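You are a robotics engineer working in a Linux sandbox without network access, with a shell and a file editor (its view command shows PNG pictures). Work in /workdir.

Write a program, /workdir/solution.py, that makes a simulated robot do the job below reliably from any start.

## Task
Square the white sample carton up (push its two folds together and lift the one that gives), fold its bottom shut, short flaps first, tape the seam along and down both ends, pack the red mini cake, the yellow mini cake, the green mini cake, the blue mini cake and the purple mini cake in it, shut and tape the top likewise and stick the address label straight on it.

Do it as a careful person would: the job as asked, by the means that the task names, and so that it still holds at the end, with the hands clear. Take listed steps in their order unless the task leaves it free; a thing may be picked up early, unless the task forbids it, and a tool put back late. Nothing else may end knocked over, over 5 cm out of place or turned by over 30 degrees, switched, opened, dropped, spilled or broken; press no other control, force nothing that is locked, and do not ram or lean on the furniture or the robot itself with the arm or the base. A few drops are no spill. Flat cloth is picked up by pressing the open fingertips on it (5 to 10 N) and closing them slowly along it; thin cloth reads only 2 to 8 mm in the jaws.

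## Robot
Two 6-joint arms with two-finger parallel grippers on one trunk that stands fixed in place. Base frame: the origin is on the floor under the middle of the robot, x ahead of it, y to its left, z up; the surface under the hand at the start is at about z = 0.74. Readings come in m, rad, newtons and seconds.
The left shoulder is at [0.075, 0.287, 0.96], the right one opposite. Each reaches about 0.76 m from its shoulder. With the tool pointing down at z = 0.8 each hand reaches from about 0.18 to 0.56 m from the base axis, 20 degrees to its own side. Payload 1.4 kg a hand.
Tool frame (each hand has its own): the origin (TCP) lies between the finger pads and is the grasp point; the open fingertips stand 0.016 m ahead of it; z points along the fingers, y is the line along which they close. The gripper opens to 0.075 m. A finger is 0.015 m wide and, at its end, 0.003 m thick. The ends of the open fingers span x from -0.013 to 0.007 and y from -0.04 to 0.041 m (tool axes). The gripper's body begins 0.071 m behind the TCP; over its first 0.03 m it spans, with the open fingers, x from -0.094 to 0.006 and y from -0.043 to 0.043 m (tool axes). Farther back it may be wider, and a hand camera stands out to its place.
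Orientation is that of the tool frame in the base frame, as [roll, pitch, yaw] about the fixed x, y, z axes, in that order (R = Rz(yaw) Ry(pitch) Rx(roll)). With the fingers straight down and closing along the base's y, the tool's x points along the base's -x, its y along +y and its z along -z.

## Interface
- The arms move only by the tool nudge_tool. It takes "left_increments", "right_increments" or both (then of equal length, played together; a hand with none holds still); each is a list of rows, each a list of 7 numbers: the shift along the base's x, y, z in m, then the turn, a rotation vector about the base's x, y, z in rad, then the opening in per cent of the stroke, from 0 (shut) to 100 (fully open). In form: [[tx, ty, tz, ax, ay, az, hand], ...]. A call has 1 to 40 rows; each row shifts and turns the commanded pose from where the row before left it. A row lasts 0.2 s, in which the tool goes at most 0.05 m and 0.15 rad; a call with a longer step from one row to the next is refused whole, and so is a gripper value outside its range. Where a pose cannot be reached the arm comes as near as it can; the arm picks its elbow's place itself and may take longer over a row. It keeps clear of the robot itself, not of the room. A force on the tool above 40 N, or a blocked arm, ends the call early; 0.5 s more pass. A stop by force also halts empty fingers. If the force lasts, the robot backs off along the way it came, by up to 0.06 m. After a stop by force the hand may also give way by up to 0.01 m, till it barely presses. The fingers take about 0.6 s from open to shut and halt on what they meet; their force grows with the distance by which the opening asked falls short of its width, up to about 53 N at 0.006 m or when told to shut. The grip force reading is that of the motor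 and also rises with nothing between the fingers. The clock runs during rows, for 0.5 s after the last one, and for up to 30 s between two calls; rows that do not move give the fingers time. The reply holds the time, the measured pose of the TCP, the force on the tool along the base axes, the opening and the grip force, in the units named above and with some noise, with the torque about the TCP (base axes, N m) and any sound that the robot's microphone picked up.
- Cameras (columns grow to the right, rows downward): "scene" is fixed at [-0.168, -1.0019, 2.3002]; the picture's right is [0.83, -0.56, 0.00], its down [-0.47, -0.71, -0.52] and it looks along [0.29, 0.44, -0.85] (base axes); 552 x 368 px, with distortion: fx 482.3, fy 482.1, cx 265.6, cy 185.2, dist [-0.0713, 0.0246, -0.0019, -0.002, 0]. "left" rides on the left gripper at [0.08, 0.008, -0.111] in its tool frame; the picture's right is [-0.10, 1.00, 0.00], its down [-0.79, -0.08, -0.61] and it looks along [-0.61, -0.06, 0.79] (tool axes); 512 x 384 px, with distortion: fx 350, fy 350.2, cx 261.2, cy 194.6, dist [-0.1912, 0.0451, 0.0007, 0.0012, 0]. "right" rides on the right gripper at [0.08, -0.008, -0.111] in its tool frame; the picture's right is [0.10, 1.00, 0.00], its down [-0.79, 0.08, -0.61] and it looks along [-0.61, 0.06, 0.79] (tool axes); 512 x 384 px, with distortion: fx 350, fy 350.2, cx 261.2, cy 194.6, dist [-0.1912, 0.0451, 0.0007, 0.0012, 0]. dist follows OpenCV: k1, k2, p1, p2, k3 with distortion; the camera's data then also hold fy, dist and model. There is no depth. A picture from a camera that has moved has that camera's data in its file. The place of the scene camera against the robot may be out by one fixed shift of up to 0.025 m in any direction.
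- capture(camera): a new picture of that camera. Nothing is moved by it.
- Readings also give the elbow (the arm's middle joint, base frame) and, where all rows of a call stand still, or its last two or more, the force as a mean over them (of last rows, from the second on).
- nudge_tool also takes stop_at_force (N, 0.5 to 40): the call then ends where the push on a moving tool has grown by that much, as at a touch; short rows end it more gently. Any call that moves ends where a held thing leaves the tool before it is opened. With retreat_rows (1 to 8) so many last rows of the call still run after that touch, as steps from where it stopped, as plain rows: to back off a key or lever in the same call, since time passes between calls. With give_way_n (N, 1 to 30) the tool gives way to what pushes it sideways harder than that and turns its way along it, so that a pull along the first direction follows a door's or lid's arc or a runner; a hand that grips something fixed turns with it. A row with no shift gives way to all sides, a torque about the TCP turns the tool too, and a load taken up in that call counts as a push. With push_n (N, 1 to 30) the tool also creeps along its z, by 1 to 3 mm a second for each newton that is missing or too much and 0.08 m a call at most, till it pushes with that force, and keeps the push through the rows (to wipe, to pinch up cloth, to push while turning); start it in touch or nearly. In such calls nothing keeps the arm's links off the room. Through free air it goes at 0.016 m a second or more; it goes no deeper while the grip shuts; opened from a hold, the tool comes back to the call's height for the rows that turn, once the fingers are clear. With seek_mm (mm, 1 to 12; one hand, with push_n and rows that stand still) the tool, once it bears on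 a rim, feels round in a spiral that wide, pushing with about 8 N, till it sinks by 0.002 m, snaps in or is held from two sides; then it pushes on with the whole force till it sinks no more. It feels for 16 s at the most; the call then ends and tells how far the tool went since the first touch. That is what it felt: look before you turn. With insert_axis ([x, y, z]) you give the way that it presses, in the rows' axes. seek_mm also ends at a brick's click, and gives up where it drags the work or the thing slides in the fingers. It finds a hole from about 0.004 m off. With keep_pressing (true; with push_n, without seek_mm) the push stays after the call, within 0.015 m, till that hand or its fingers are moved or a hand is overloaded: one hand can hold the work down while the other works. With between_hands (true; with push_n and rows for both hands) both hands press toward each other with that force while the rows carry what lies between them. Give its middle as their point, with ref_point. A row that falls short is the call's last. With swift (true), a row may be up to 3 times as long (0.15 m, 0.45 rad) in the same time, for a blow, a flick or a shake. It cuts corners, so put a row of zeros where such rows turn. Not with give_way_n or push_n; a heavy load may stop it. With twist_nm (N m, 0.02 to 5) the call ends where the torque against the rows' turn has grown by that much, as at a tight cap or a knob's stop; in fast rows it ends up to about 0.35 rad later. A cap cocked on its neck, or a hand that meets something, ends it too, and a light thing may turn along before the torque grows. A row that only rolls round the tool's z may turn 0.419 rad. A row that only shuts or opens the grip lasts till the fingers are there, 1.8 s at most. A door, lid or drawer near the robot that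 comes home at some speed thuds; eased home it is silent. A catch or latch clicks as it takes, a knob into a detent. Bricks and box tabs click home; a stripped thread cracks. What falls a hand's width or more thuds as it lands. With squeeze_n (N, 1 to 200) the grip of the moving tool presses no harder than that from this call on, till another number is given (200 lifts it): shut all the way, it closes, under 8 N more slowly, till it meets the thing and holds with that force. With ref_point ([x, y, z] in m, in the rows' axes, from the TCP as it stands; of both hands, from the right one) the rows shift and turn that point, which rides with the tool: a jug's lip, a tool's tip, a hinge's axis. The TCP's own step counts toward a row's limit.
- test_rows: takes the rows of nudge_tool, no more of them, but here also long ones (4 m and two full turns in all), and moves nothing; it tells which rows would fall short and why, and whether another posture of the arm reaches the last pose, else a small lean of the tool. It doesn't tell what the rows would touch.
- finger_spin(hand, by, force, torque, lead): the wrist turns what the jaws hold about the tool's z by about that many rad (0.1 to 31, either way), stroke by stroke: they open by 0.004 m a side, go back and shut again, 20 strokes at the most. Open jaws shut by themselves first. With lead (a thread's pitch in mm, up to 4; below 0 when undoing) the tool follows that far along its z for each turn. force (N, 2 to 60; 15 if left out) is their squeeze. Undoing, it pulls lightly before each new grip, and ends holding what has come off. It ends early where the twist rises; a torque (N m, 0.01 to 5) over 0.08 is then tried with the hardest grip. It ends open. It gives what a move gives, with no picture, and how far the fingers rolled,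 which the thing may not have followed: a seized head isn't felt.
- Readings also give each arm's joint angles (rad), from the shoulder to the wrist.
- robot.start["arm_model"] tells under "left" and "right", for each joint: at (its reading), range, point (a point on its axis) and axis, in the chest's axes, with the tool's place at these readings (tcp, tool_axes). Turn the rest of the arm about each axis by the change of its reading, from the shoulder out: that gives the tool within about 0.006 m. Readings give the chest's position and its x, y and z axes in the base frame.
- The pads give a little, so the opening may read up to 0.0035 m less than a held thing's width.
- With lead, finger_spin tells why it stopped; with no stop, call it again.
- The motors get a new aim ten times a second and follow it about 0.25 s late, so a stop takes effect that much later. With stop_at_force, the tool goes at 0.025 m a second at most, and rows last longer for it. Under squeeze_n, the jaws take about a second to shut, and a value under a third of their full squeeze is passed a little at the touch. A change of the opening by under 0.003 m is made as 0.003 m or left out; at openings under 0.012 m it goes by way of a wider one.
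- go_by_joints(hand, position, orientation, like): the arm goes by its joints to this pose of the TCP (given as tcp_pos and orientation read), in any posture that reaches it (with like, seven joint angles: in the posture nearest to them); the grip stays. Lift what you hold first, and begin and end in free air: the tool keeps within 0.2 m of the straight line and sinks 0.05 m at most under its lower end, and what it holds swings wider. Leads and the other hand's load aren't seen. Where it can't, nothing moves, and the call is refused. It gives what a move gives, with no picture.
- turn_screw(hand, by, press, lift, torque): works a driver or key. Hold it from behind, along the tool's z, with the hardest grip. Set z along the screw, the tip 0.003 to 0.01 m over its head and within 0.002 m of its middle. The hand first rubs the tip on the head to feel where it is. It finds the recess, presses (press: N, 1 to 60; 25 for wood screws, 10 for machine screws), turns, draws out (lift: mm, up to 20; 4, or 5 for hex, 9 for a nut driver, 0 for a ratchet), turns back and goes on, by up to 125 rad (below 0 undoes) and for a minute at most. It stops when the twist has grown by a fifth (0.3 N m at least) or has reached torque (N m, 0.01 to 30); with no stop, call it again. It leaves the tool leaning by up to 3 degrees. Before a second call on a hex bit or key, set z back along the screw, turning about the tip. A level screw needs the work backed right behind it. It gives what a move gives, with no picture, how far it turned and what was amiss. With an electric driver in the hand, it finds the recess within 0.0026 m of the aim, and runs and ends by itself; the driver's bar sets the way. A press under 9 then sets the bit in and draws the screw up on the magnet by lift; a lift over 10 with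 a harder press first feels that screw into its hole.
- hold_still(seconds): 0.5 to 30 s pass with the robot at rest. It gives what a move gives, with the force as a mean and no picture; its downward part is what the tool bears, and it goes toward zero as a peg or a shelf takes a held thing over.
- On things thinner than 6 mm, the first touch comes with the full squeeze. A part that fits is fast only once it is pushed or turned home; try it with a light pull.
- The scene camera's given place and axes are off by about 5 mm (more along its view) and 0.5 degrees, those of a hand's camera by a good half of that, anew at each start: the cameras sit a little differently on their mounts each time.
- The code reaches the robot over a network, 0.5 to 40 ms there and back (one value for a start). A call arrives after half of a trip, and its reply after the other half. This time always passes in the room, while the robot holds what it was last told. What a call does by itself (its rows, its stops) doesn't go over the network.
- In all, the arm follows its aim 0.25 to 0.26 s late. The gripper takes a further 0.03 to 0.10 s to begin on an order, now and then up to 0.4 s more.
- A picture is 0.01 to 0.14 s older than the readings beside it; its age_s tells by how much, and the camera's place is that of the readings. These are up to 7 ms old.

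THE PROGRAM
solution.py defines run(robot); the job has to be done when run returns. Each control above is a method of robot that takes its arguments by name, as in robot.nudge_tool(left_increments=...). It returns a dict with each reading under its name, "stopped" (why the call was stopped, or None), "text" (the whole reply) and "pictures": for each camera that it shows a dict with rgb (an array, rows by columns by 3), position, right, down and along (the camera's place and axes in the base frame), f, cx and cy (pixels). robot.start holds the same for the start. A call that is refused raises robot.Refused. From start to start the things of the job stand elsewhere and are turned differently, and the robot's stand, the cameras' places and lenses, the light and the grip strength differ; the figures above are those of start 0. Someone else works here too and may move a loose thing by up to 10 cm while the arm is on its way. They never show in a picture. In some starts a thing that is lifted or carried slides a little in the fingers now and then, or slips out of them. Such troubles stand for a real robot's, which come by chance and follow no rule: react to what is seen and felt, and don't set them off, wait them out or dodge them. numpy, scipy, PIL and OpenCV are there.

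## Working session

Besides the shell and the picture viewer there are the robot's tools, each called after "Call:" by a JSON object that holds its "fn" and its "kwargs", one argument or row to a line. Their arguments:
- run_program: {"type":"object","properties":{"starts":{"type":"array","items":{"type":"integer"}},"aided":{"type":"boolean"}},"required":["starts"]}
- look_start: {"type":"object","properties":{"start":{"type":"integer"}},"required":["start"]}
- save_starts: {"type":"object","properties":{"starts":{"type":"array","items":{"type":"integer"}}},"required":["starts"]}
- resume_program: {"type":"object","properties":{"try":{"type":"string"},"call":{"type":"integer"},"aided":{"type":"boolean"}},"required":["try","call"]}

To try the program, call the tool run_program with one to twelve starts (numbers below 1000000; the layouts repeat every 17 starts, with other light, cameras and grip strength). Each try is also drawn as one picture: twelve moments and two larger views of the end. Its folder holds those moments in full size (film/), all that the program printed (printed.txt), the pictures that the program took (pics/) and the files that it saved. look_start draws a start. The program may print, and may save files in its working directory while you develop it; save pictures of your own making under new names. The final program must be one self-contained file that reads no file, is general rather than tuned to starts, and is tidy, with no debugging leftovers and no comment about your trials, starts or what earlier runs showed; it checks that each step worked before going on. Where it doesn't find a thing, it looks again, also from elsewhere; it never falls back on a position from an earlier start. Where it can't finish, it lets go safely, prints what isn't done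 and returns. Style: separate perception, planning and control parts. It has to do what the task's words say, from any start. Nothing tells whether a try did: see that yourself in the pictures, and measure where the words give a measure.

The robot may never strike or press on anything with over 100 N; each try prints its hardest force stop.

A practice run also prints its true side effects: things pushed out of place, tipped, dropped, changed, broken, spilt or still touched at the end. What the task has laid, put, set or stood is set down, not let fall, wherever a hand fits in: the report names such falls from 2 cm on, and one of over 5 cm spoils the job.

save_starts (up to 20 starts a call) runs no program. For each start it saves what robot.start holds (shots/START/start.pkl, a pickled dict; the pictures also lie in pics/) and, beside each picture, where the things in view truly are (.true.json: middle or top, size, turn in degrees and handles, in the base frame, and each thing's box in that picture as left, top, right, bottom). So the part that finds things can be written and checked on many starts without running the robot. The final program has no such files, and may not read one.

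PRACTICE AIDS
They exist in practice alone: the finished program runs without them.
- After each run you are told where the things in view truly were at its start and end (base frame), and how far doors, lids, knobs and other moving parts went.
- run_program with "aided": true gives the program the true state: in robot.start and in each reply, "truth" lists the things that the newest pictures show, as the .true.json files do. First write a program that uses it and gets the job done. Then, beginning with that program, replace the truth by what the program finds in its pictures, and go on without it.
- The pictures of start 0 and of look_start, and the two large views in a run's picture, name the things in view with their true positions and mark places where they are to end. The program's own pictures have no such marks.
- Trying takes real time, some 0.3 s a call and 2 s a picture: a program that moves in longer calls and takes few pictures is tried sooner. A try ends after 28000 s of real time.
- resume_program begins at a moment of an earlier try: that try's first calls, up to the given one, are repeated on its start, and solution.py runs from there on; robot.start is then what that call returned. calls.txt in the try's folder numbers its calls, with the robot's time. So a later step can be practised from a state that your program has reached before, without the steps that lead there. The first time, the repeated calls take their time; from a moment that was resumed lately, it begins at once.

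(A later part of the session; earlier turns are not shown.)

```bash
cd /workdir/dev; cat plans.py
```

```text
from mover import *


# =====================================================================================
# Planning: the motions of each step
# =====================================================================================
PADS_DOWN = ATTITUDES[(ATTITUDES[:, 2, 2] < -0.55) & (ATTITUDES[:, 2, 0] < 0.6)]  # at other leans the smooth finger touches first
STEEP = PADS_DOWN[PADS_DOWN[:, 2, 2] < -0.75]
FLAP_ENTRY, PINCH_OPENING, OFF_FLAP = 0.052, 0.035, pose((0, 0, 0.046))
STANDING = ("feeder", "bench", "board", "trunk")
STANDING_YAW, FOLDING_YAW, TAPING_YAW = -70 * DEG, -59 * DEG, -53 * DEG


def plan_view(arms, hand, target, direction, distance=0.42):
    """A pose from which the hand's camera looks at the target, as nearly as can be along the direction."""
    sight = unit(vec(-0.47, -0.046 * SIDE[hand], 0.88))
    options = []
    for reach in (distance, distance - 0.07):
        poses = poses_at([target], ATTITUDES, vec(0.08, 0, -0.111) + reach * sight)[0]
        options.append(poses[ATTITUDES @ sight @ unit(direction) > 0.6])
    poses = np.concatenate(options)
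    merits = arms.merits(hand, poses, STROKE, alone=False, ends=0) - 0.1
    other, radii = arms.spheres(OTHER[hand], arms.aimed(OTHER[hand]))
    eyes = poses[:, :3, 3] + poses[:, :3, :3] @ vec(0.08, 0, -0.111)
    line = eyes[:, None] + np.linspace(0.1, 0.7, 7)[:, None] * (target - eyes)[:, None]
    hidden = np.clip(0.05 - gaps_between((line, np.zeros(7)), (other, radii)), 0, 0.1)
    swing = np.abs(arms.model[hand].rough_joints(poses) - arms.posture(hand)).max(1)
    liking = 0.4 * poses[:, :3, :3] @ sight @ unit(direction) - 0.025 * swing - 2 * hidden + 0.3 * np.linalg.norm(eyes - target, axis=1)
    return best(poses, merits, "look", 0.2, np.where(merits > 0, liking, -9))


def plan_drag(arms, carton, goal, spots):
    """Closed fingertips on spots of the carton's upper side, and their paths as they take it to the goal."""
    cartons = [carton.moved_to(between(carton.T, goal, part)) for part in np.linspace(0, 1, 4)]
    poses = {hand: poses_at([c.at(*spot) for c in cartons], STEEP) for hand, spot in spots.items()}
    merits = {hand: [np.minimum(arms.merits(hand, row, 0, ("carton", "table"), c.blocks(), ends=4), -0.62 - STEEP[:, 2, 2])
                     for row, c in zip(poses[hand], cartons)] for hand in spots}
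    if len(spots) == 2:
        return smoothest_pair(arms, poses, merits, 0)
    path, merit = smoothest(poses["right"], merits["right"])
    return {"right": path}, merit


def clearance(arms, points, names):
    """The least distance between points and the named things."""
    return min(block.distance(points).min() for name in names for block in arms.things[name].blocks())


def fold_tool(hand, flat, along_wall, height):
    """A closed fingertip on the middle line of the flat carton, measured from the middle of its lower long wall."""
    place, yaw = footing(flat)
    u, tilt = heading(yaw), {"left": 32, "right": 25}[hand] * DEG
    return placed(frame(SIDE[hand] * u * np.sin(tilt) - EZ * np.cos(tilt), x=cross(u, EZ)), TIP, tf(on_table(place, yaw), (along_wall, 0, height)))


def on_arc(flat, angle):
    """The right hand on the carton's right fold when the short walls stand at this angle (degrees)."""
    return fold_tool("right", flat, LENGTH / 2 + 0.169 * np.cos(angle * DEG), 0.002 + 0.169 * np.sin(angle * DEG))


def squaring_poses(flat):
    return {"left": np.array([fold_tool("left", flat, *spot) for spot in ((-0.132, 0.05), (-0.115, 0.004), (-0.16, 0.04), (-0.24, 0.12))]),
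            "right": np.array([fold_tool("right", flat, 0.32, height) for height in (0.007, 0.05)] + [on_arc(flat, angle) for angle in (20, 60, 100, 138)])}


def squaring_sweep(flat):
    return np.concatenate([lying_carton(*footing(flat), shear * DEG).points() for shear in (88, 0, -48)])


def standing_site(arms, yaw):
    """The pose on the table at which the standing carton is best worked on."""
    sites = [on_table((x, y), yaw) for x in np.arange(0.42, 0.475, 0.01) for y in np.arange(-0.26, -0.155, 0.01)]
    outline, merits = Carton(pose(TOP * EZ)).points(), []
    for site in sites:
        points = tf(site, outline)
        merits.append(10 * min(clearance(arms, points, STANDING), arms.things["bench"].inside(points).min() + 0.06))
    return best(sites, merits, "stand the carton", 0.25, [-norm(site[:2, 3] - (0.445, -0.222)) for site in sites])


def plan_squaring_site(arms, flat, enough):
    """The flat carton at the nearest place where it can be squared and then stood up; where it lies, if that has merit enough."""
    here, movable = footing(flat), [name for name in arms.things if name not in (*STANDING, "table")]
    sites = [here] + [(vec(x, y), yaw * DEG) for x in np.arange(0.35, 0.5, 0.02) for y in np.arange(-0.25, -0.16, 0.02) for yaw in (-100, -90, -80)]
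    sites.sort(key=lambda site: norm(site[0] - here[0]) + 0.2 * abs(site[1] - here[1]))
    stand, found = standing_site(arms, STANDING_YAW), (-9, flat)
    with arms.supposing(dict.fromkeys(movable)):
        for place, yaw in sites:
            there = lying_carton(place, yaw, FLAT)
            merit = 10 * min(clearance(arms, squaring_sweep(there), STANDING), arms.things["bench"].inside(np.r_[place, 0]) - 0.08)
            for hand, poses in squaring_poses(there).items():
                if merit > found[0]:
                    merit = min(merit, arms.merits(hand, poses, 0, ("table",)).min())
            if merit > found[0]:
                merit = min(merit, plan_stand_up(arms, lying_carton(place, yaw, 0), stand, HEIGHT / 2 + FLAP)[2] + 0.02)
            if merit > found[0]:
                found = (merit, there)
            if merit > (enough if place is here[0] else 0.13):
                break
    require(found[0], "square the carton")
    return flat if separation(found[1], flat) < 0.012 else found[1]


def squaring_zone(arms, flat, there):
    """Points that the carton and the hands pass as it is brought to its site, squared and stood up."""
    way = [flat.moved_to(between(flat.T, there.T, part)).points() for part in (0.33, 0.66) if there is not flat]
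    hands = [arms.spheres(hand, poses, 0) for hand, poses in squaring_poses(there).items()]
    hands = [(centres - radii[:, None] * EZ).reshape(-1, 3) for centres, radii in hands]
    stands = [Carton(raised(standing_site(arms, yaw), TOP)).points() for yaw in (STANDING_YAW, TAPING_YAW)]
    return np.concatenate([squaring_sweep(there)] + way + hands + stands)


def plan_stand_up(arms, carton, site, foot):
    """The right hand's path as it holds the upper flap and rolls the lying carton onto its far end, which is `foot`
    from the middle. Returns the pose that meets the flap, the path, its merit and the carton at the end."""
    corner, apex = vec(0, -(WIDTH + CARD) / 2, -foot), np.arctan2(foot + 0.05, 0.175)
    first, yaw, last = azimuth(carton.T[:3, 0]), azimuth(site[:3, 0]), tf(site, (0, corner[1], 0))
    start = tf(pose((*carton.T[:2, 3], TABLE_Z - corner[1]), lying(first)), corner)
    tips = np.r_[np.linspace(0, apex, 5), np.linspace(apex, PI / 2, 5)[1:]]
    cartons = [carton.moved_to(placed(lying(first + (yaw - first) * part) @ rx(-tip), corner, start + (last - start) * part))
               for tip, part in zip(tips, np.minimum(1, tips / apex))]
    slopes = np.arange(0, 125, 5) * DEG
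    grips = np.array([pose((0, side, 0.065), frame(vec(0, np.sin(slant * DEG), -np.cos(slant * DEG)), y=flip * EX))
                      for side in (-0.04, 0, 0.04) for slant in range(-45, 46, 15) for flip in (1, -1)])
    merits = np.full((len(tips), len(grips), len(slopes)), -1.0)
    for row, c, tip in zip(merits, cartons, tips):
        lead = np.interp(tip, [0, apex, PI / 2], [0, 18 * DEG, -25 * DEG])
        fit = (slopes - tip > lead - 1e-6) & (slopes - tip < (31 if tip == 0 else 46) * DEG)
        flaps = np.array([c.flap(FAR_FLAP, tip - slope) for slope in slopes[fit]])
        row[:, fit] = arms.merits("right", flaps[None] @ grips[:, None], 0.02, ("carton",), c.blocks((FAR_FLAP,)), ends=6)
    meets = np.array([[pose((carton.flap(FAR_FLAP) @ grip)[:3, 3], (cartons[0].flap(FAR_FLAP, -slope) @ grip)[:3, :3]) for slope in slopes[:7]]
                      for grip in grips])
    for back in (0, FLAP_ENTRY):
        merits[0, :, :7] = np.minimum(merits[0, :, :7], arms.merits("right", drawn_back(meets, back), 0.05, ("carton",)) - 0.05)
    leaving = drawn_back(np.array([cartons[-1].flap(FAR_FLAP, PI / 2 - slope) for slope in slopes])[None] @ grips[:, None], 0.045)
    merits[-1] = np.minimum(merits[-1], arms.merits("right", leaving, 0.05, ("carton",)) + 0.05)
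    merits = np.minimum(merits, 0.3 - 1.5 * np.abs(grips[:, 1, 3, None]) - 0.12 * np.abs(grips[:, 1, 2, None]))
    merits[0] = np.minimum(merits[0], 0.3 - 0.25 * slopes)
    k, chosen, merit = roomiest(merits, 6)
    return meets[k, chosen[0]], [c.flap(FAR_FLAP, tip - slopes[j]) @ grips[k] for c, tip, j in zip(cartons, tips, chosen)], merit, cartons[-1]


def plan_lay_down(arms, carton):
    """The right fingertip presses beside the far top edge of the upside-down carton, tips it beyond its balance and lets it down
    by sliding up its face. Returns the path, its merit and the lying carton."""
    foot, spot = vec(0, (WIDTH + CARD) / 2, -HEIGHT / 2 - FLAP), vec(0, 0.066, TOP)
    cartons = [carton.moved_to(carton.T @ placed(rx(-tip * DEG), foot, foot)) for tip in (0, 12, 24, 35, 46, 56, 64, 90)]
    points = [c.at(*spot) for c in cartons[:5]]
    poses = poses_at(points + [points[-1] + rise * EZ for rise in (0.03, 0.06, 0.11)], ATTITUDES)
    merits = [np.min([arms.merits("right", row, 0, ("carton",), c.blocks(), ends=6), -ATTITUDES[:, :, 2] @ c.T[:3, 2] - upright,
                      0.45 - (upright > 0) * np.abs(ATTITUDES[:, :, 0] @ c.T[:3, 2])], 0)
              for row, c, upright in zip(poses, cartons, (0.65, 0.6, 0.5, 0.3, 0.1, -1, -1, -1))]
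    return (*smoothest(poses, merits), cartons[-1].other_end())


def plan_turning_site(arms, carton):
    """The upside-down carton at the nearest place where it can be laid down and then stood on its bottom."""
    others = [name for name in arms.things if name not in ("carton", "table")]
    sites = [carton] + [carton.moved_to(pose((x, y, carton.T[2, 3]), rz(yaw * DEG)))
                        for x in np.arange(0.33, 0.47, 0.025) for y in np.arange(-0.36, -0.2, 0.03) for yaw in (-70, -82, -94)]
    sites.sort(key=lambda site: separation(site, carton))
    stand, found = standing_site(arms, STANDING_YAW), (-9, carton)
    for site in sites:
        sweep = np.concatenate([site.points(), site.points() + 0.19 * site.T[:3, 1]])
        merit = 10 * min(clearance(arms, sweep, others), arms.things["bench"].inside(sweep).min() + 0.06)
        if merit > found[0]:
            _, laying, lying_down = plan_lay_down(arms, site)
            merit = min(merit, laying)
        if merit > found[0]:
            merit = min(merit, plan_stand_up(arms, lying_down, stand, TOP)[2])
        if merit > found[0]:
            found = (merit, site)
        if merit > (0.05 if site is carton else 0.15):
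            break
    require(found[0], "turn the carton over")
    return carton if separation(found[1], carton) < 0.015 else found[1]


def flap_grips(key, leans=(0,)):
    """Pinches of a flap's free edge in the flap's frame, by (manner, slant along the edge)."""
    half = (WIDTH, LENGTH)[key[1]] / 2 - 0.025
    return np.array([[placed(ry(lean * DEG) @ frame(vec(0, np.sin(slant), -np.cos(slant)), y=flip * EX), TIP, (0, side, 0.06))
                      for slant in np.arange(-80, 81, 10) * DEG] for side in np.linspace(-half, half, 7) for flip in (1, -1) for lean in leans])


def pinch_merits(arms, hand, key, grips, cartons, loose):
    """Merits of pinches for holding a flap in all these states of the carton, and for coming and going in the loose ones."""
    return np.min([arms.merits(hand, c.flap(key) @ grips, 0.004, ("carton",), c.blocks((key,))) for c in cartons] +
                  [arms.merits(hand, c.flap(key) @ shift @ grips, PINCH_OPENING, ("carton",), c.blocks((key,)), ends=0)
                   for c in loose for shift in (np.eye(4), OFF_FLAP)] +
                  [arms.merits(hand, loose[0].flap(key) @ grips, 0.004, ("carton",), loose[0].blocks(), ends=12)], 0)


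def plan_spread(arms, carton, site, angle):
    """Both hands' paths as they hold the long flaps, slide the carton to the site and bend the flaps outward,
    their merit, and the carton as they leave it."""
    there = Carton(raised(site, carton.T[2, 3] - TABLE_Z), carton.flaps)
    cartons = [carton, there] + [there.folded({key: part * angle for key in LONG_FLAPS}) for part in (0.5, 1)]
    poses, merits = {}, {}
    for hand, key in zip(SIDE, (FAR_FLAP, NEAR_FLAP)):
        grips = flap_grips(key, (0, 10)).reshape(-1, 4, 4)
        flaps = [carton.flap(key) @ OFF_FLAP] + [c.flap(key) for c in cartons] + [cartons[2].flap(key) @ OFF_FLAP]
        poses[hand], merits[hand] = np.array(flaps)[:, None] @ grips, pinch_merits(arms, hand, key, grips, cartons, cartons[::2])
    return (*best_pair(arms, poses, merits, PINCH_OPENING), cartons[2])


def plan_slide(arms, carton, site):
    """A hand, its path as it holds a long flap and slides the carton to the site, and the carton there."""
    there, options = carton.moved_to(raised(site, carton.T[2, 3] - TABLE_Z)), []
    for hand, key in itertools.product(SIDE, LONG_FLAPS):
        grips = flap_grips(key).reshape(-1, 4, 4)
        merits = pinch_merits(arms, hand, key, grips, [carton, there], [carton, there])
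        k = np.argmax(np.minimum(merits, 0.12) + 0.01 * merits - 0.2 * np.abs(grips[:, 1, 3]))
        flaps = (carton.flap(key) @ OFF_FLAP, carton.flap(key), there.flap(key), there.flap(key) @ OFF_FLAP)
        options.append(((hand, [T @ grips[k] for T in flaps], there), merits[k]))
    return best(*zip(*options), "slide the carton")


def plan_fold(arms, hand, carton, key, last, beside=None):
    """One hand folds a flap to the last angle (degrees): it pinches it and rolls it most of the way, then opens and presses on
    with the outer fingertip. Returns the poses of the pinch, the steps of the roll and those of the fingertip."""
    def at(angle):
        return carton.folded({key: angle * DEG})

    rolled, force, outward = (62, 4.2, 0.009) if key in LONG_FLAPS else (55, 3, 0)
    grips, pushes = pose(outward * EZ) @ flap_grips(key), (5.3, 5.3, 6, 7) if key in LONG_FLAPS else (5.3,) * 4
    pinched = [at(angle) for angle in (carton.flaps[key] / DEG, carton.flaps[key] / DEG / 2 + 12, 24, 45, rolled)]
    stages = [(rolled + 7, 12, 0.02), (rolled + 13, 38, 0.034), (rolled / 2 + 54, 70, 0.04), (last, 95, 0.04)]
    merits, steps = [pinch_merits(arms, hand, key, grips, pinched, pinched[:1])], []
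    for angle, lag, opening in stages:
        tips = TIP + grips[..., 0, 1, None] * opening / 2 * EY
        poses = np.array([[at(angle).flap(key) @ placed(ry(lag * DEG) @ grip[:3, :3], tip, tf(grip, TIP) + CARD / 2 * EX)
< truncated 1 character >                          for grip, tip in zip(*row)] for row in zip(grips, tips)])
        merits.append(arms.merits(hand, poses, opening, ("carton",), at(angle).blocks((key,) * (lag < 60)), ends=4))
        steps.append((poses, tips, opening))
    if beside is not None:
        merits[-1] = kept_apart(arms, hand, poses, merits[-1], opening, beside)
    k, slants, merit = roomiest(np.array(merits), 2)
    require(merit, "fold a flap")
    return ([T @ grips[k, slants[0]] for T in (carton.flap(key) @ OFF_FLAP, carton.flap(key))],
            [Step(c.flap(key) @ grips[k, slants[0]], -force * EZ) for c in pinched[1:]],
            [Step(poses[k, j], -push * EZ, tips[k, j], opening) for (poses, tips, opening), j, push in zip(steps, slants[1:], pushes)])


def plan_trapping(arms, carton):
    """The folds of the left short flap by the right hand, which stays on it, and of the far flap over it by the left hand."""
    far = plan_fold(arms, "left", carton.folded({LEFT_FLAP: PI / 2}), FAR_FLAP, 90)
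    centres, radii = arms.spheres("left", far[0] + [step.T for step in far[1][:3]], PINCH_OPENING)
    edge = carried(carton.flap(FAR_FLAP, 48 * DEG), balls((0, -0.12, 0.08), (0, 0.12, 0.08), 0.012, 13))
    beside = np.concatenate([centres, np.tile(edge[:, :3], (len(centres), 1, 1))], 1), np.r_[radii, edge[:, 3]]
    return plan_fold(arms, "right", carton, LEFT_FLAP, 100, beside), far


def plan_crease(arms, hand, carton, key, last):
    """Open fingers astride a wall: the inner one presses the folded flap down, then they close on both up to the last angle. Returns the steps."""
    grips, merits, steps = flap_grips(key), [], []
    for angle, gap, force in ((45, 0.02, 0), (75, 0.012, 2), (95, 0.01, 3.5), (115, 0.008, 3.5), (132, 0.002, 4), (143, 0, 3), (last, 0, 2)):
        inner = ry(-angle * DEG) @ vec(CARD / 2, 0, 0.058)
        opening = CARD / 2 + gap - inner[0]
        poses = carton.hinge(*key) @ pose(inner + vec(opening / 2, 0, -0.06)) @ grips
        merits.append(np.minimum(arms.merits(hand, poses, opening, ("carton",), carton.folded({key: PI}).blocks((key,), (key,)), ends=4),
                                 -0.55 - grips[..., 2, 2]))
        steps.append((poses, force, opening))
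    k, (j,), merit = roomiest(np.min(merits, 0)[None])
    require(merit, "crease a flap")
    return [Step(poses[k, j], -force * EZ, opening=opening) for poses, force, opening in steps]


def presses(arms, hand, carton, spots, opening=0.0, alone=True):
    """Poses of fingertips that press on spots of the shut carton, and their merits; open ones stand astride the seam."""
    u, v, up = carton.T[:3, :3].T
    attitudes = PADS_DOWN
    if opening:
        attitudes = np.array([frame(u * np.sin(lean) - up * np.cos(lean), y=flip * v) for lean in np.arange(-32, 40, 5) * DEG for flip in (1, -1)])
    poses = poses_at([carton.at(x, y, TOP + 0.002) for x, y in spots], attitudes).reshape(-1, 4, 4)
    top = [Block(carton.T, (-END, END), (-WIDTH / 2, WIDTH / 2), (-TOP, TOP))]
    return poses, np.minimum(*(arms.merits(hand, T, opening, ("carton",), top, alone, ends=4) for T in (poses, pose(0.05 * EZ) @ poses)))


def plan_press(arms, hand, carton, along_seam, opening=0.0, alone=True):
    poses, merits = presses(arms, hand, carton, [(along_seam, 0)], opening, alone)
    return best(poses, merits, "press on the carton", 0.25, -0.03 * poses[:, 2, 2])


def gun_grip(slant, along_handle, flip, lean=0):
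    """The tool on the handle of the lying gun, slanted along it and leaning across it (degrees)."""
    return pose((along_handle, 0.033, -0.007), rx(-lean * DEG) @ frame(vec(np.sin(slant * DEG), 0, -np.cos(slant * DEG)), x=flip * EX))


TAPING_GRIP = gun_grip(12, -0.188, 1)
CARRYING_GRIPS = np.array([TAPING_GRIP] + [gun_grip(slant, along_handle, -1, lean) for lean in (0, 7, 14, 21)
                                           for slant, along_handle in ((10, -0.215), (25, -0.2), (40, -0.195))])


def gun_merits(arms, gun, grips):
    poses = gun.T @ grips
    return np.minimum(*(arms.merits("right", T, 0.045, ("gun", "table"), gun.blocks()[:2]) for T in (poses, pose(0.06 * EZ) @ poses)))


def gun_upright(carton, x, z, raised):
    """The gun with its roller at (x, z) on the seam's plane, rolling toward -x, the handle raised so many degrees from that way."""
    ahead = -unit(carton.T[:3, 0] * vec(1, 1, 0))
    return pose(carton.at(x, 0, z), frame(cross(EZ, ahead), x=-np.cos(raised * DEG) * ahead - np.sin(raised * DEG) * EZ))


def cake_grips(tilts, yaws):
    """Poses of the tool in a cake's frame: the fingers close level, and the tool tilts about that line."""
    return np.array([pose((0, 0, 0.029), rz(yaw * DEG) @ ry(tilt * DEG) @ FINGERS_DOWN) for tilt in tilts for yaw in yaws])


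CAKE_OPENING, CAKE_TILTS, CAKE_YAWS = 0.075, (-50, -40, -30, -20, -10, 0, 10, 20), range(0, 360, 15)
CAKE_SPOTS = ((-0.076, -0.08, 0.04), (-0.076, -0.08, -0.04), (-0.012, -0.028, 0.04), (-0.012, -0.028, -0.04), (0.028, 0.012, 0))


def cake_merits(arms, hand, name, T):
    """Merits by (tilt, yaw) of the grips on a cake that stands at T."""
    poses = T @ cake_grips(CAKE_TILTS, CAKE_YAWS)
    table = np.minimum(*(arms.merits(hand, P, CAKE_OPENING, (name,), ends=0) * 1.5 for P in (pose(0.008 * EZ) @ poses, pose(0.06 * EZ) @ poses)))
    return table.reshape(len(CAKE_TILTS), -1)


def later_merit(arms, name, T):
    """The merit of the best grip of either hand on a cake at T, once the open carton stands at its site."""
    with arms.supposing({"carton": ready_to_pack(standing_site(arms, FOLDING_YAW))}):
        return max(cake_merits(arms, hand, name, T).max() for hand in SIDE)


def hemmed_in(arms, name):
    """Whether a cake had better be fetched before the carton stands in the way."""
    T = arms.things[name].T
    return later_merit(arms, name, T) < min(0.12, max(cake_merits(arms, hand, name, T).max() for hand in SIDE) - 0.02)


def plan_cake_move(arms, name, zone, tilts=None):
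    """A free spot for a cake clear of the zone's points, where it can be taken again (given tilts: by the right hand with one of them).
    Returns the hand that carries it there, the tilt of its grip and its pose at the spot."""
    cake, others = arms.things[name], [other for other in arms.things if other not in (name, "table")]
    spots = [on_table((x, y)) for x in np.arange(0.22, 0.62, 0.025) for y in np.arange(-0.1, 0.34, 0.025)]
    spots = [T for T in spots if arms.things["bench"].inside(T[:3, 3]) > 0.05 and cake.moved_to(T).blocks()[0].distance(zone).min() > 0.03
             and clearance(arms, T[:3, 3] + np.outer((0.02, 0.075), EZ), others) > Cake.RADIUS + 0.022]
    spots.sort(key=lambda T: norm(T[:2, 3] - (0.33, -0.1)) + 0.3 * norm(T[:3, 3] - cake.T[:3, 3]))
    taking, found = {hand: cake_merits(arms, hand, name, cake.T).max(1) for hand in SIDE}, (-9,)
    for T in spots:
        for hand in [hand for hand in SIDE if taking[hand].max() > found[0]]:
            setting = cake_merits(arms, hand, name, T)
            merits = np.minimum(np.minimum(taking[hand], setting.max(1)), 0.15) - 0.0002 * np.abs(CAKE_TILTS)
            retaking = later_merit(arms, name, T) - 0.05 if tilts is None else cake_merits(arms, "right", name, T)[tilts].max()
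            merit, tilt = min(merits.max(), retaking), merits.argmax()
            if merit > found[0]:
                found = (merit, hand, tilt, T @ cake_grips([CAKE_TILTS[tilt]], CAKE_YAWS)[setting[tilt].argmax()])
        if found[0] > 0.08:
            break
    require(found[0], "move the %s cake" % name)
    return found[1:]


def plan_packing(arms, carton, number):
    """For each tilt of the grip, the right hand's roomiest way to lower a cake into the carton and slide it along the floor to the
    spot of that number. Returns paths of the tool and their merits."""
    first, last, y = CAKE_SPOTS[number]
    leans = np.array([pose((0, 0, 0.02 + 0.022 * np.sin(lean * DEG)), expm(heading(way) * lean * DEG)) @ pose((0, 0, -0.02))
                      for lean, count in ((0, 1), (8, 6), (15, 8)) for way in np.arange(count) * 2 * PI / count])
    held = leans[None] @ cake_grips(CAKE_TILTS, CAKE_YAWS)[:, None]
    paths = np.array([carton.T @ pose(vec(*place) + FLOOR * EZ) @ held for place in (
        (0.7 * first, 0, 0.12), (first, y, 0.052), (first, y, 0.006), (last, y, 0.004), (last, y, 0.04))])
    beside = carton.blocks([key for key in carton.flaps if key[0] == -1])
    beside += [Drum(carton.T @ pose((*spot[1:], FLOOR)), Cake.RADIUS + 0.002, (0, Cake.HEIGHT)) for spot in CAKE_SPOTS[:number]]
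    merits = np.min([arms.merits("right", poses, 0.066, ("carton", *COLOURS), beside, ends=0) for poses in paths], 0)
    merits = (np.minimum(merits, 0.25) + leans[:, 2, 2] - 1).reshape(len(CAKE_TILTS), -1)
    return paths.reshape(len(paths), len(merits), -1, 4, 4).swapaxes(0, 1)[np.arange(len(merits)), :, merits.argmax(1)], merits.max(1)


LABEL_GRIPS = np.array([pose((0.001 - Feeder.LABEL[0] / 2, 0, 0), frame(rz(skew * DEG) @ ry(pitch * DEG) @ EX, y=flip * EZ))
                        for skew in (0, -15, 15, -30, 30) for pitch in (20, 30) for flip in (1, -1)])


def label_on(carton, back=0.0, height=0.0, pitch=0.0):
    """The frame of the label as it is brought onto the middle of the carton's top, held at its left end."""
    half = Feeder.LABEL[0] / 2
    return carton.T @ pose((-half - 0.015 - back, 0, TOP + height), ry(pitch * DEG)) @ pose((half, 0, 0))


def label_merits(arms, carton):
    """Merits of the grips for peeling the label off beside this carton and for laying it on."""
    label = arms.things["feeder"].T
    taking, laying = np.array([[label, shifted(label, -0.04 * label[:3, 0])],
                               [label_on(carton, 0, 0.012, 12), label_on(carton, 0.07, 0.07, 20)]])[:, :, None] @ LABEL_GRIPS
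    with arms.supposing({"carton": carton}):
        return np.minimum(arms.merits("left", taking, 0.035, ("feeder",), ends=0), arms.merits("left", laying, 0.035, ("carton",), ends=0)).min(0)


def plan_labelling_site(arms, carton):
    """The carton where it stands, or as much farther from the feeder as the left hand needs."""
    others = [name for name in arms.things if name not in ("carton", "table")]
    sites = [carton] + [carton.moved_to(shifted(carton.T, -shift * EY)) for shift in (0.04, 0.07, 0.1)]
    merits = [min(label_merits(arms, site).max(), 10 * clearance(arms, site.points(), others)) for site in sites]
    return best(sites, merits, "take the label", 0.05, -0.01 * np.arange(len(sites)))


def plan_gun_move(arms, gun, places, liking, taping=False):
    """A grip on the gun and one of the places (guns) to put it; for taping, one where the taping grip fits."""
    others = [name for name in arms.things if name not in ("gun", "table")]
    first, found = gun_merits(arms, gun, CARRYING_GRIPS), (-9, None, None)
    for k in np.argsort(-np.asarray(liking)):
        place = places[k]
        merit = 10 * min(clearance(arms, place.points(), others), arms.things["bench"].inside(tf(place.T, Gun.CENTRE)) - 0.05)
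        if merit > found[0]:
            merits = gun_merits(arms, place, CARRYING_GRIPS)
            both = np.minimum(first, merits)
            chosen = np.argmax(np.minimum(both, 0.06) + 0.01 * both - 0.2 * np.abs(CARRYING_GRIPS[:, 2, 1]))
            merit = min(merit, merits[chosen] + 0.03, merits[0] if taping else 9)
            if merit > found[0] and first[chosen] > -0.04:
                found = (merit, CARRYING_GRIPS[chosen], place)
        if found[0] > 0.08:
            break
    require(found[0], "move the tape gun")
    return found[1:]


def gun_places(yaws):
    return [Gun.lying_at((x, y), yaw * DEG) for x in np.arange(0.36, 0.53, 0.02) for y in np.arange(-0.72, -0.55, 0.02) for yaw in yaws]


WALL_RUN, TOP_RUN = END + Gun.ROLLER, TOP + Gun.ROLLER
TAPE_PATH = [
    # roller x, z; least and most raise of the handle; force along x, z
    (WALL_RUN + 0.035, TOP - 0.04, 100, 135, 0, 0),
    (WALL_RUN + 0.016, TOP - 0.04, 110, 140, 0, 0),
    (WALL_RUN + 0.006, TOP - 0.042, 110, 140, 0, 0),
    (WALL_RUN, TOP - 0.044, 115, 135, -6, 0),
    (WALL_RUN, TOP - 0.03, 115, 135, -6, 1),
    (WALL_RUN, TOP - 0.014, 110, 130, -6, 1),
    (WALL_RUN, TOP - 0.012, 110, 130, -0.7, 1),
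    (WALL_RUN, TOP_RUN + 0.001, 105, 120, 0, 1),
    (END - 0.006, TOP_RUN + 0.003, 95, 110, -0.5, 0),
    (END - 0.011, TOP_RUN, 90, 105, -0.5, -8),
    (END - 0.05, TOP_RUN, 80, 100, -1, -10),
    (0.03, TOP_RUN, 80, 100, -1, -11),
    (-0.02, TOP_RUN, 70, 95, -1, -11),
    (-0.065, TOP_RUN, 60, 90, -1, -11),
    (-0.092, TOP_RUN, 50, 75, -1, -9),
    (-END + 0.015, TOP_RUN, 45, 60, -0.5, -8),
    (-END + 0.011, TOP_RUN, 35, 50, -0.5, -1),
    (-WALL_RUN - 0.006, TOP_RUN, 30, 40, -1, 0),
    (-WALL_RUN - 0.006, TOP - 0.004, 25, 35, -0.5, -0.5),
    (-WALL_RUN - 0.003, TOP - 0.013, 25, 35, 0, -0.7),
    (-WALL_RUN, TOP - 0.014, 25, 35, 6, -0.7),
    (-WALL_RUN, TOP - 0.03, 25, 30, 6, -0.7),
    (-WALL_RUN, TOP - 0.04, 25, 30, 6, -0.7),
    (-WALL_RUN, TOP - 0.046, 25, 30, 6, -0.7)]
UNDER_WAY, HAND_OVER = 5, 11  # the points of that path from which the tape has taken hold, and at which the left hand steps aside
HOLDING_FORCE = 17
GRIP_GIVE, ROLLER_DRIFT = 0.004, 0.004  # how far the gun gives way upward and sideways as it presses on the top


def plan_taping(arms, carton, grip):
    """The raise of the gun's handle (degrees) at each point of the tape's path."""
    raises = np.arange(25, 140, 5)
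    merits = []
    for x, z, least, most, _, _ in TAPE_PATH:
        row = arms.merits("right", [gun_upright(carton, x, z, raised) @ grip for raised in raises], 0.022, ("carton", "gun"), ends=0)
        merits.append([np.where((raises >= least) & (raises <= most), np.minimum(row, 0.25) - 0.0005 * np.abs(raises - (least + most) / 2), -1)])
    _, chosen, merit = roomiest(np.array(merits), 6)
    require(merit, "tape the seam")
    return raises[chosen]


def plan_hold(arms, carton, steps):
    """A fingertip of the left hand that holds the carton down beside the gun's steps, no nearer to the edge than it has to be.
    The robot keeps the commanded postures apart, so these need room as well as the true ones."""
    poses, merits = presses(arms, "left", carton, [(x, y) for x in (-0.098, -0.08) for y in (0.046, 0.054, 0.061, 0.068)])
    centres, radii = arms.spheres("right", [step.T for step in steps], 0.022)
    merits = kept_apart(arms, "left", poses, merits, 0, (centres, radii + 0.008))
    require(merits.max(), "hold the carton")
    chosen = np.argsort(-merits)[:min(250, np.sum(merits > -0.05))]
    poses, (centres, radii) = poses[chosen], arms.commanded_spheres("right", steps, 0.022)
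    own = arms.commanded_spheres("left", [Step(T, -HOLDING_FORCE * EZ) for T in poses], 0)
    merits = np.minimum(merits[chosen], 10 * np.min([gaps_between(own, (row[None], radii + 0.028)) for row in centres], 0))
    return best(poses, merits, "hold the carton", 0.14, -0.03 * poses[:, 2, 2] - 4 * (poses @ np.r_[TIP, 1])[:, :3] @ carton.T[:3, 1])
```

```bash
cd /workdir/dev; cat worker.py; cat dry.py; cat layouts.py; cat da.sh
```

```text
from plans import *


# =====================================================================================
# Control: looking at the things and handling the loose ones
# =====================================================================================
SURVEY = {
    "left": [(-0.4, -0.4, 2.1, 1.3, 1.3, -1.6), (0.8, 0.1, 2.1, 1.1, 2.4, -1.0), (0.6, 0.3, 1.4, 1.2, 1.8, -0.8),
             (0.6, 0.1, 1.6, 1.0, 1.6, 0.4), (0.4, -0.4, 2.3, 0.4, 1.2, 1.7), (0.2, 0.0, 2.2, 0.3, 0.8, 1.4),
             (0.2, 0.4, 1.7, 1.3, 0.8, 1.6), (0.0, 0.0, 1.5, 1.4, 1.57, 0.0)],
    "right": [(0.7, -0.1, 2.2, 0.5, 2.4, -0.9), (0.0, -0.2, 2.2, 0.7, 2.3, -1.8), (-0.8, 0.4, 1.4, 1.3, 1.6, -1.1),
              (-0.8, 0.0, 2.1, 0.9, 0.9, 1.4), (-0.3, 0.0, 1.7, 1.3, 1.8, 1.6), (0.4, 0.2, 1.3, 1.4, 1.5, 1.5),
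              (0.2, 0.3, 1.9, 0.8, 0.8, 1.8), (0.0, -0.1, 1.5, 1.3, 1.57, 0.0)]}
SIGHT = {"left": unit(vec(0.25, -0.6, -0.75)), "right": unit(vec(0.4, 0.3, -0.85))}
LOOKOUTS = (("left", 0.4, 0.05), ("right", 0.42, -0.55), ("left", 0.6, 0.2), ("right", 0.3, -0.25), ("left", 0.62, -0.1),
            ("right", 0.65, -0.4), ("left", 0.3, 0.3), ("right", 0.45, -0.1))


def confirm(condition, otherwise):
    if not condition:
        raise Failure(otherwise)


class Worker:
    """Keeps track of where the things are, and takes and puts the loose ones."""

    def __init__(self, robot):
        self.arms = Mover(robot)
        self.things = self.arms.things
        self.palettes = {}
        self.seen = []      # the evidence of the last look
        self.guesses = []   # states in which the present motion may leave the carton
        self.loads = {}     # for a hand that holds something: its name, the thing where it lay, and the tool's pose in its frame
        self.gun_home = None

    @property
    def carton(self):
        return self.things["carton"]

    # ---- looking -------------------------------------------------------------------
    def survey(self):
        """Look over the whole table, calibrate the arms on it and find the things."""
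        arms, views = self.arms, []
        arms.swing({hand: [PARK[hand]] for hand in SIDE})
        for hand in SIDE:
            for posture in SURVEY[hand]:
                arms.jump(hand, vec(*posture))
                arms.rest()
                views.append(arms.look(hand))
            arms.jump(hand, PARK[hand])
        models, misfit = calibrate(views)
        confirm(misfit < 1.5, "the views of the table do not fit together")
        arms.adopt(models)
        self.palettes = {hand: Palette([view for view in views if view.hand == hand]) for hand in SIDE}
        self.things.update(find_things([Evidence(view, self.palettes[view.hand]) for view in views]))
        for name in SOUGHT:
            self.known(name)

    def look(self, hands, on_wood=None):
        self.arms.rest()
        self.seen = [Evidence(self.arms.look(hand), self.palettes[hand], self.arms.body(OTHER[hand]), on_wood) for hand in hands]
        return self.seen

    def view_from(self, hands, target, distance=0.42, sight=None):
        def viewpoints(hands):
            return {hand: plan_view(self.arms, hand, target, SIGHT[hand] if sight is None else sight, distance) for hand in hands}

        try:
            self.arms.travel(viewpoints(hands), STROKE)
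        except Failure:
            for hand in hands:
                self.arms.travel(viewpoints([hand]), STROKE)

    def look_for(self, name, thing):
        """Search the whole table for a thing, from more and more places."""
        evidences, others = [], [other for key, other in self.things.items() if key not in (name, "table")]
        for hand, x, y in LOOKOUTS:
            with contextlib.suppress(Failure):
                self.park(OTHER[hand])
                self.view_from([hand], vec(x, y, TABLE_Z), 0.5, vec(x - 0.2, 0, -0.7))
                evidences += self.look([hand])
                found = find_anywhere(thing, evidences, self.things["bench"], others)
                if found:
                    self.things[name] = found
                    return found
        raise Failure("the %s is not to be found" % (name + " cake" * (name in COLOURS)))

    def known(self, name):
        return self.things.get(name) or self.look_for(name, SOUGHT[name])

    def still_there(self, name, hand, tolerance, **options):
        """Measure a thing anew from where the hand is. One that does not show is no longer known."""
        expected = self.things.pop(name)
        found = find(expected, self.look([hand]), **options)
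        confirm(found, "the %s is gone from its place" % (name + " cake" * (name in COLOURS)))
        self.things[name] = found
        return separation(found, expected) < tolerance

    def see(self, name, hand, distance):
        for _ in range(3):
            self.view_from([hand], self.known(name).middle, distance)
            if self.still_there(name, hand, 0.04):
                break
        return self.things[name]

    def see_carton(self, *guesses, hands=tuple(SIDE)):
        """Measure the carton anew, and note loose things that have moved. The given hands are free to move for a good view."""
        guesses, self.guesses = guesses or self.guesses or [self.carton], []
        for _ in range(3):
            self.things["carton"] = guesses[0]
            self.view_from(hands, guesses[0].middle)
            self.look(SIDE, lambda points: np.abs(self.things["bench"].inside(points) - 0.25) < 0.25)
            self.things["carton"] = find_carton(guesses, self.seen)
            if norm(self.carton.middle - guesses[0].middle) < 0.05:
                break
            guesses = [self.carton]
        if likeness(self.carton, self.seen) < 0.6:
            self.look_for("carton", self.carton)
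        self.things.update(find_moved({name: self.things[name] for name in ("gun", *COLOURS) if name in self.things}, self.seen))
        return self.carton

    # ---- small motions -------------------------------------------------------------
    def park(self, *hands):
        away = [hand for hand in hands if np.abs(self.arms.posture(hand) - PARK[hand]).max() > 0.02]
        self.arms.travel({hand: PARK[hand] for hand in away})

    def move(self, paths, **options):
        stop = self.arms.follow(paths, **options)
        confirm(not stop, "an arm was stopped: %s" % stop)

    def go(self, hand, *path, **options):
        self.move({hand: path}, **options)

    def arrive(self, hand, T, **options):
        self.go(hand, T, **options)
        self.arms.settle({hand: T})

    def pinch(self, paths):
        """Hands come by the first pose of their paths to the second, and take a flap there."""
        arms, poses = self.arms, {hand: path[1] for hand, path in paths.items()}
        arms.travel({hand: path[0] for hand, path in paths.items()}, PINCH_OPENING)
        self.move({hand: [T] for hand, T in poses.items()}, speed=0.08)
        arms.settle(poses, 0.003, 2)
        self.move({hand: [Step(arms.aimed(hand), opening=0)] for hand in poses}, rest=3)
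        for hand in poses:
            confirm(0.0012 < arms.width(hand) < 0.009, "the %s hand has missed the flap" % hand)

    def withdraw(self, hand):
        """Open a hand and draw it back from whatever it touches."""
        arms, here = self.arms, self.arms.where(hand)
        arms.go(hand, here)
        arms.let_go(hand, min(STROKE, max(PINCH_OPENING, arms.width(hand) + 0.01)))
        for T in (raised(drawn_back(here, 0.04), 0.015), raised(drawn_back(here, 0.05), 0.08)):
            if arms.merits(hand, T, without=("carton",), alone=False) > 0:
                arms.go(hand, T)

    def recover(self):
        """After a trouble: stop pressing, put back what the hands still hold, draw them away and look at the carton."""
        arms = self.arms
        arms.follow({hand: [arms.where(hand)] for hand in self.loads or SIDE})
        for hand in list(self.loads):
            if arms.width(hand) < self.loads[hand][1].THICKNESS:
                del self.loads[hand]
            elif self.loads[hand][0] in COLOURS:
                arms.go(hand, raised(arms.where(hand), max(0, TABLE_Z + 0.24 - arms.where(hand)[2, 3])))
        for hand in sorted(SIDE, key=lambda hand: hand not in self.loads):
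            with contextlib.suppress(Failure):
                self.put_down(hand) if hand in self.loads else self.withdraw(hand)
        self.park(*(set(SIDE) - set(self.loads)))
        for hand in list(self.loads):
            self.put_down(hand)
        for hand in SIDE:
            arms.grip(hand, STROKE, 1, squeeze_n=200)
        if "carton" in self.things:
            self.see_carton(self.carton, *self.guesses)

    # ---- loose things --------------------------------------------------------------
    def lift(self, hand, name, grip, height, speed):
        thing = self.things.pop(name)
        self.loads[hand] = name, thing, grip
        self.arms.take(hand, carried(inv(grip), thing.BALLS), thing.MASS, tf(inv(grip), thing.CENTRE))
        self.go(hand, raised(thing.T @ grip, height), speed=speed)

    def put_down(self, hand, T=None):
        """Set what the hand holds on the table, with the tool at T or else where it was taken."""
        arms, (name, thing, grip) = self.arms, self.loads[hand]
        T = thing.T @ grip if T is None else T
        arms.travel({hand: raised(T, 0.05)}, speed=0.14, turn=0.5)
        self.go(hand, raised(T, 0.015), speed=0.08)
        arms.settle({hand: raised(T, 0.015)}, 0.004, 1)
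        self.go(hand, Step(raised(arms.aimed(hand), -0.016), -5 * thing.MASS * EZ, tf(inv(grip), thing.CENTRE)), speed=0.04)
        del self.loads[hand]
        self.things[name] = thing.moved_to(T @ inv(grip))
        arms.let_go(hand, min(STROKE, arms.width(hand) + 0.028))
        self.go(hand, raised(T, 0.06))
        arms.grip(hand, STROKE, 1, squeeze_n=200)

    def pick_cake(self, hand, name, tilt):
        """Take a cake with the given tilt of the tool."""
        arms, grips = self.arms, cake_grips([CAKE_TILTS[tilt]], CAKE_YAWS)
        for _ in range(3):
            cake = self.things[name]
            swing = np.abs(arms.model[hand].rough_joints(cake.T @ grips) - arms.posture(hand)).max(1)
            grip = best(grips, cake_merits(arms, hand, name, cake.T)[tilt], "take the %s cake" % name, 0.15, -0.005 * swing)
            arms.travel({hand: raised(cake.T @ grip, 0.06)}, CAKE_OPENING)
            if self.still_there(name, hand, 0.015):
                break
        T = self.things[name].T @ grip
        self.go(hand, raised(T, 0.04), raised(T, 0.002), speed=0.08)
        arms.settle({hand: T})
        arms.grip(hand, 0, 8, squeeze_n=3)
        confirm(0.044 < arms.width(hand) < 0.06, "the %s cake is not in the hand" % name)
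        self.lift(hand, name, grip, 0.07, 0.1)

    def move_cake(self, name, zone, tilts=None):
        hand, tilt, there = plan_cake_move(self.arms, name, zone, tilts)
        self.park(OTHER[hand])
        self.pick_cake(hand, name, tilt)
        self.put_down(hand, there)

    def take_gun(self, grip):
        arms = self.arms
        for _ in range(3):
            gun = self.see("gun", "right", 0.36)
            require(gun_merits(arms, gun, grip[None])[0], "take the tape gun")
            arms.travel({"right": raised(gun.T @ grip, 0.07)}, STROKE)
            if stays(gun, self.look(["right"])):
                break
        self.go("right", Step(raised(gun.T @ grip, 0.05), opening=0.05), gun.T @ grip, speed=0.08)
        arms.settle({"right": gun.T @ grip})
        arms.grip("right", 0, 5)
        confirm(0.017 < arms.width("right") < 0.031, "the tape gun is not in the hand")
        self.gun_home = self.gun_home or gun
        self.lift("right", "gun", grip, 0.05, 0.05)

    def move_gun(self, places, liking, taping=False):
        grip, place = plan_gun_move(self.arms, self.things["gun"], places, liking, taping)
        self.take_gun(grip)
        self.put_down("right", place.T @ grip)

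    def stage_gun(self):
        """Lay the gun so that the hand can take it for taping."""
        gun = self.known("gun")
        if gun_merits(self.arms, gun, TAPING_GRIP[None])[0] < 0.03:
            places = gun_places((22, 28, 34, 40))
            self.move_gun(places, [-separation(place, self.gun_home or gun) for place in places], True)

    def return_gun(self):
        home = self.gun_home
        if home and separation(self.known("gun"), home) > 0.02:
            nearer = unit((arm_base("right") - home.middle) * vec(1, 1, 0))
            self.move_gun([home.moved_to(shifted(home.T, shift * nearer)) for shift in (0, 0.012, 0.024)], (0, -1, -2))
            confirm(separation(self.see("gun", "right", 0.36), home) < 0.05, "the tape gun is not back in its place")

    def clear(self, zone):
        """Move the cakes and the gun away from the zone's points, and fetch cakes that the carton would hem in."""
        arms = self.arms
        for name in COLOURS:
            if self.known(name) and (clearance(arms, zone, [name]) < 0.012 or hemmed_in(arms, name)):
                self.move_cake(name, zone)
        gun = self.known("gun")
        if clearance(arms, zone, ["gun"]) < 0.012:
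            places = [place for place in gun_places((0, 12, 24, 30, 36)) if min(block.distance(zone).min() for block in place.blocks()) > 0.02]
            self.move_gun(places, [0.2 * (gun_merits(arms, place, TAPING_GRIP[None])[0] > 0.06) - separation(place, gun) for place in places])
"""dry run of the job against an ideal robot and world: python dry.py LAYOUT|CHECKPOINT [until] [noise]"""
from drive import *
import drive, lab
class Dry:
    class Refused(Exception): pass
    def __init__(s,start):
        s.r={k:v for k,v in start.items() if k!='truth'}; s.r['pictures']=pickle.load(open('/workdir/shots/3/start.pkl','rb'))['pictures']; s.start=s.r; s.t=0; s.n=0
        s.T={h:forward(h,np.delete(s.r[h+'_joint angles'],2)) for h in SIDE}; s.truth={}; s.cakes=[]; s.all_cakes={}
    def reply(s):
        r=dict(s.r); r['stopped']=None; r['text']=''; r['time']=s.t; s.n+=1
        for h in SIDE:
            r[h+'_joint angles']=np.insert(inverse(h,s.T[h]),2,0); r[h+'_tcp_pos']=s.T[h][:3,3]; r[h+'_orientation']=Rotation.from_matrix(s.T[h][:3,:3]).as_euler('xyz')
        return r
    def nudge_tool(s,**k):
        n=0
        for h in SIDE:
            for row in k.get(h+'_increments',[]):
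                assert norm(row[:3])<=.05 and norm(row[3:6])<=.15, row
                s.T[h]=moved(s.T[h],np.array(row[:6]))
            n=max(n,len(k.get(h+'_increments',[])))
        s.t+=n*.2+.5; return s.reply()
    def go_by_joints(s,hand,position,orientation,like=None):
        s.T[hand]=pose(position,Rotation.from_euler('xyz',orientation).as_matrix()); s.t+=2; return s.reply()
    def hold_still(s,seconds): s.t+=seconds; return s.reply()
    def capture(s,camera): return s.reply()
class DryJob(Job):
    noise=0
    def jitter(s,c):
        return c.moved_to(turned(shifted(c.T,np.r_[s.rnd.normal(0,s.noise*.01,2),0]),rz(s.rnd.normal(0,s.noise*3*DEG)),c.T[:3,3]))
    def look(s,hands,on_wood=None): s.arms.rest(); s.pics+=len(hands); return []
    def is_taped(s):
        if s.carton.shut:
            s.view_from(["right"], s.carton.at(END, 0, 0.02), 0.33, s.carton.T[:3, :3] @ vec(-0.75, 0.3, -0.6))
            J.require(unit(tf(s.arms.aimed('right'),(.08,0,-.111))-s.carton.at(END,0,TOP))@s.carton.T[:3,0]-.3,'wall view')
        return False
    def is_labelled(s): return False
def dry(what,until=None,noise=0.,seed=0,verbose=True):
    os.makedirs('/workdir/tmp/dry',exist_ok=True); os.chdir('/workdir/tmp/dry')
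    W.find_carton=lambda guesses,ev: guesses[0] if sys._getframe(2).f_code.co_name in('make_room','slide_to','hold_long_flaps','pack') else job.jitter(guesses[0])
    W.find=lambda t,*a,**k:t; W.likeness=W.stays=J.share=lambda *a:1; W.find_moved=lambda *a:{}; J.holds=lambda *a:True; J.has_moved=lambda *a:False; J.seam_offset=lambda *a:0*EX; J.find_nose=lambda n,g,e: n.moved_to(n.T@pose(g[:3,3]+job.noise*job.rnd.normal(0,.006)*EX,ry((1+job.noise*job.rnd.normal(0,3))*DEG))@pose(-g[:3,3]))
    J.confirm=W.confirm=lambda *a: None
    low=[]
    def require(merit,what):
        if merit<float(os.environ.get("LOW",.1)): low.append('%s %.2f'%(what,merit))
    import search, plans
    J.require=W.require=search.require=plans.require=require
    Arms.where=lambda s,h: s.aimed(h) if h in s.goal else s.model[h].true_pose(s.joints(h))
    Arms.width=lambda s,h: .022 if h in job.loads and job.loads[h][0]=='gun' else .05
    if isinstance(what,str):
        d=Dry(pickle.load(open(what,'rb'))['reading']); job=DryJob(d); load_checkpoint(job,d,what); d.T=dict(job.arms.aim)
    else:
        d=Dry(pickle.load(open('/workdir/shots/3/start.pkl','rb'))); job=DryJob(d); job.things.update(what); job.stage=1; job.arms.swing({h:[PARK[h]] for h in SIDE})
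    job.noise,job.rnd,job.pics=noise,np.random.default_rng(seed),0; out=[]
    for name,(_,f) in list(zip(NAMES+['home'],job.steps()+[(0,job.return_gun)]))[job.stage:NAMES.index(until)+1 if until else None]:
        t,c=d.t,time.time(); del low[:]
        try: f()
        except Exception as e:
            if verbose: traceback.print_exc()
            out.append('%s FAILED %r %s %s'%(name,e,low,[x.name for x in traceback.extract_tb(e.__traceback__)[1:]])); print(out[-1]) if verbose else 0; break
        if low: out.append('%s: %s'%(name,'; '.join(low)))
        if verbose: print('%-9s %4.0fs cpu %.1f %s'%(name,d.t-t,time.time()-c,'; '.join(low)),flush=True)
    return job,out,d.t
def layout(k): return pickle.load(open('/workdir/tmp/lay_%d.pkl'%(k%17),'rb'))
if __name__=='__main__':
    a=sys.argv[1:]+[None]*3
    job,_,t=dry(layout(int(a[0])) if a[0].isdigit() else a[0],a[1] if a[1]!='-' else None,float(a[2] or 0)); print('total %.0f s, %d pictures'%(t,job.pics))
from lab import *
import glob
def truth(s):
    d={}; cakes={}
    for f in glob.glob(f'/workdir/shots/{s}/pics/*.true.json'):
        j=json.load(open(f)); j=j if isinstance(j,list) else j.get('things',j)
        for t in j:
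            if t['name']=='mini cake': cakes[tuple(t['centre'])]=t
            else: d[t['name'].replace('white sample ','').replace('carton ','')]=t
    return d,list(cakes.values())
if __name__=='__main__':
  ims=[]
  for s in range(17):
    st=pickle.load(open(f'/workdir/shots/{s}/start.pkl','rb')); v=View(st['pictures']['scene'])
    step=.004; g=plane_grid(pose((0,0,.745)),(0,1.0),(-.9,.5),step); im=v.sample(v.rgb,v.project(g)).copy()
    px=lambda p:(int((p[1]+.9)/step),int(p[0]/step))
    d,ck=truth(s)
    for k in np.arange(0,1,.1): cv2.line(im,px((k,-.9)),px((k,-.87)),(0,0,0)); cv2.line(im,px((k,-.01)),px((k,.01)),(0,0,0))
    for n in ('label feeder','red tape gun','carton'):
        if n in d:
            t=d[n]; a=heading(t['yaw']*DEG); b=cross(EZ,a); c=vec(*t['centre']); L,W=t['size'][:2]
            if n=='carton': c=c+.085*a; L,W=.41,.27
            cv2.polylines(im,[np.array([px(c+i*L/2*a+j*W/2*b) for i,j in ((1,1),(1,-1),(-1,-1),(-1,1))])],1,(255,0,255))
    for t in ck: cv2.circle(im,px(t['centre']),7,(0,0,255))
    for y in (.3,-.3): cv2.circle(im,px((.06,y)),5,(0,255,0),-1)
    im=im[::-1,::-1,::-1].copy(); cv2.putText(im,str(s),(3,16),0,.6,(0,255,255),2); ims.append(im)
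  ims+=[ims[0]*0]*3
  cv2.imwrite('../tmp/m.png',np.vstack([np.hstack(ims[i:i+5]) for i in range(0,20,5)]))
#!/bin/bash
# da.sh until layouts...: dry runs, two at a time
export OMP_NUM_THREADS=1 OPENBLAS_NUM_THREADS=1; u=$1; shift
echo "$@" | tr ' ' '\n' | xargs -P2 -I{} /workdir/dev/py dryall.py $u {} | sort -n
```

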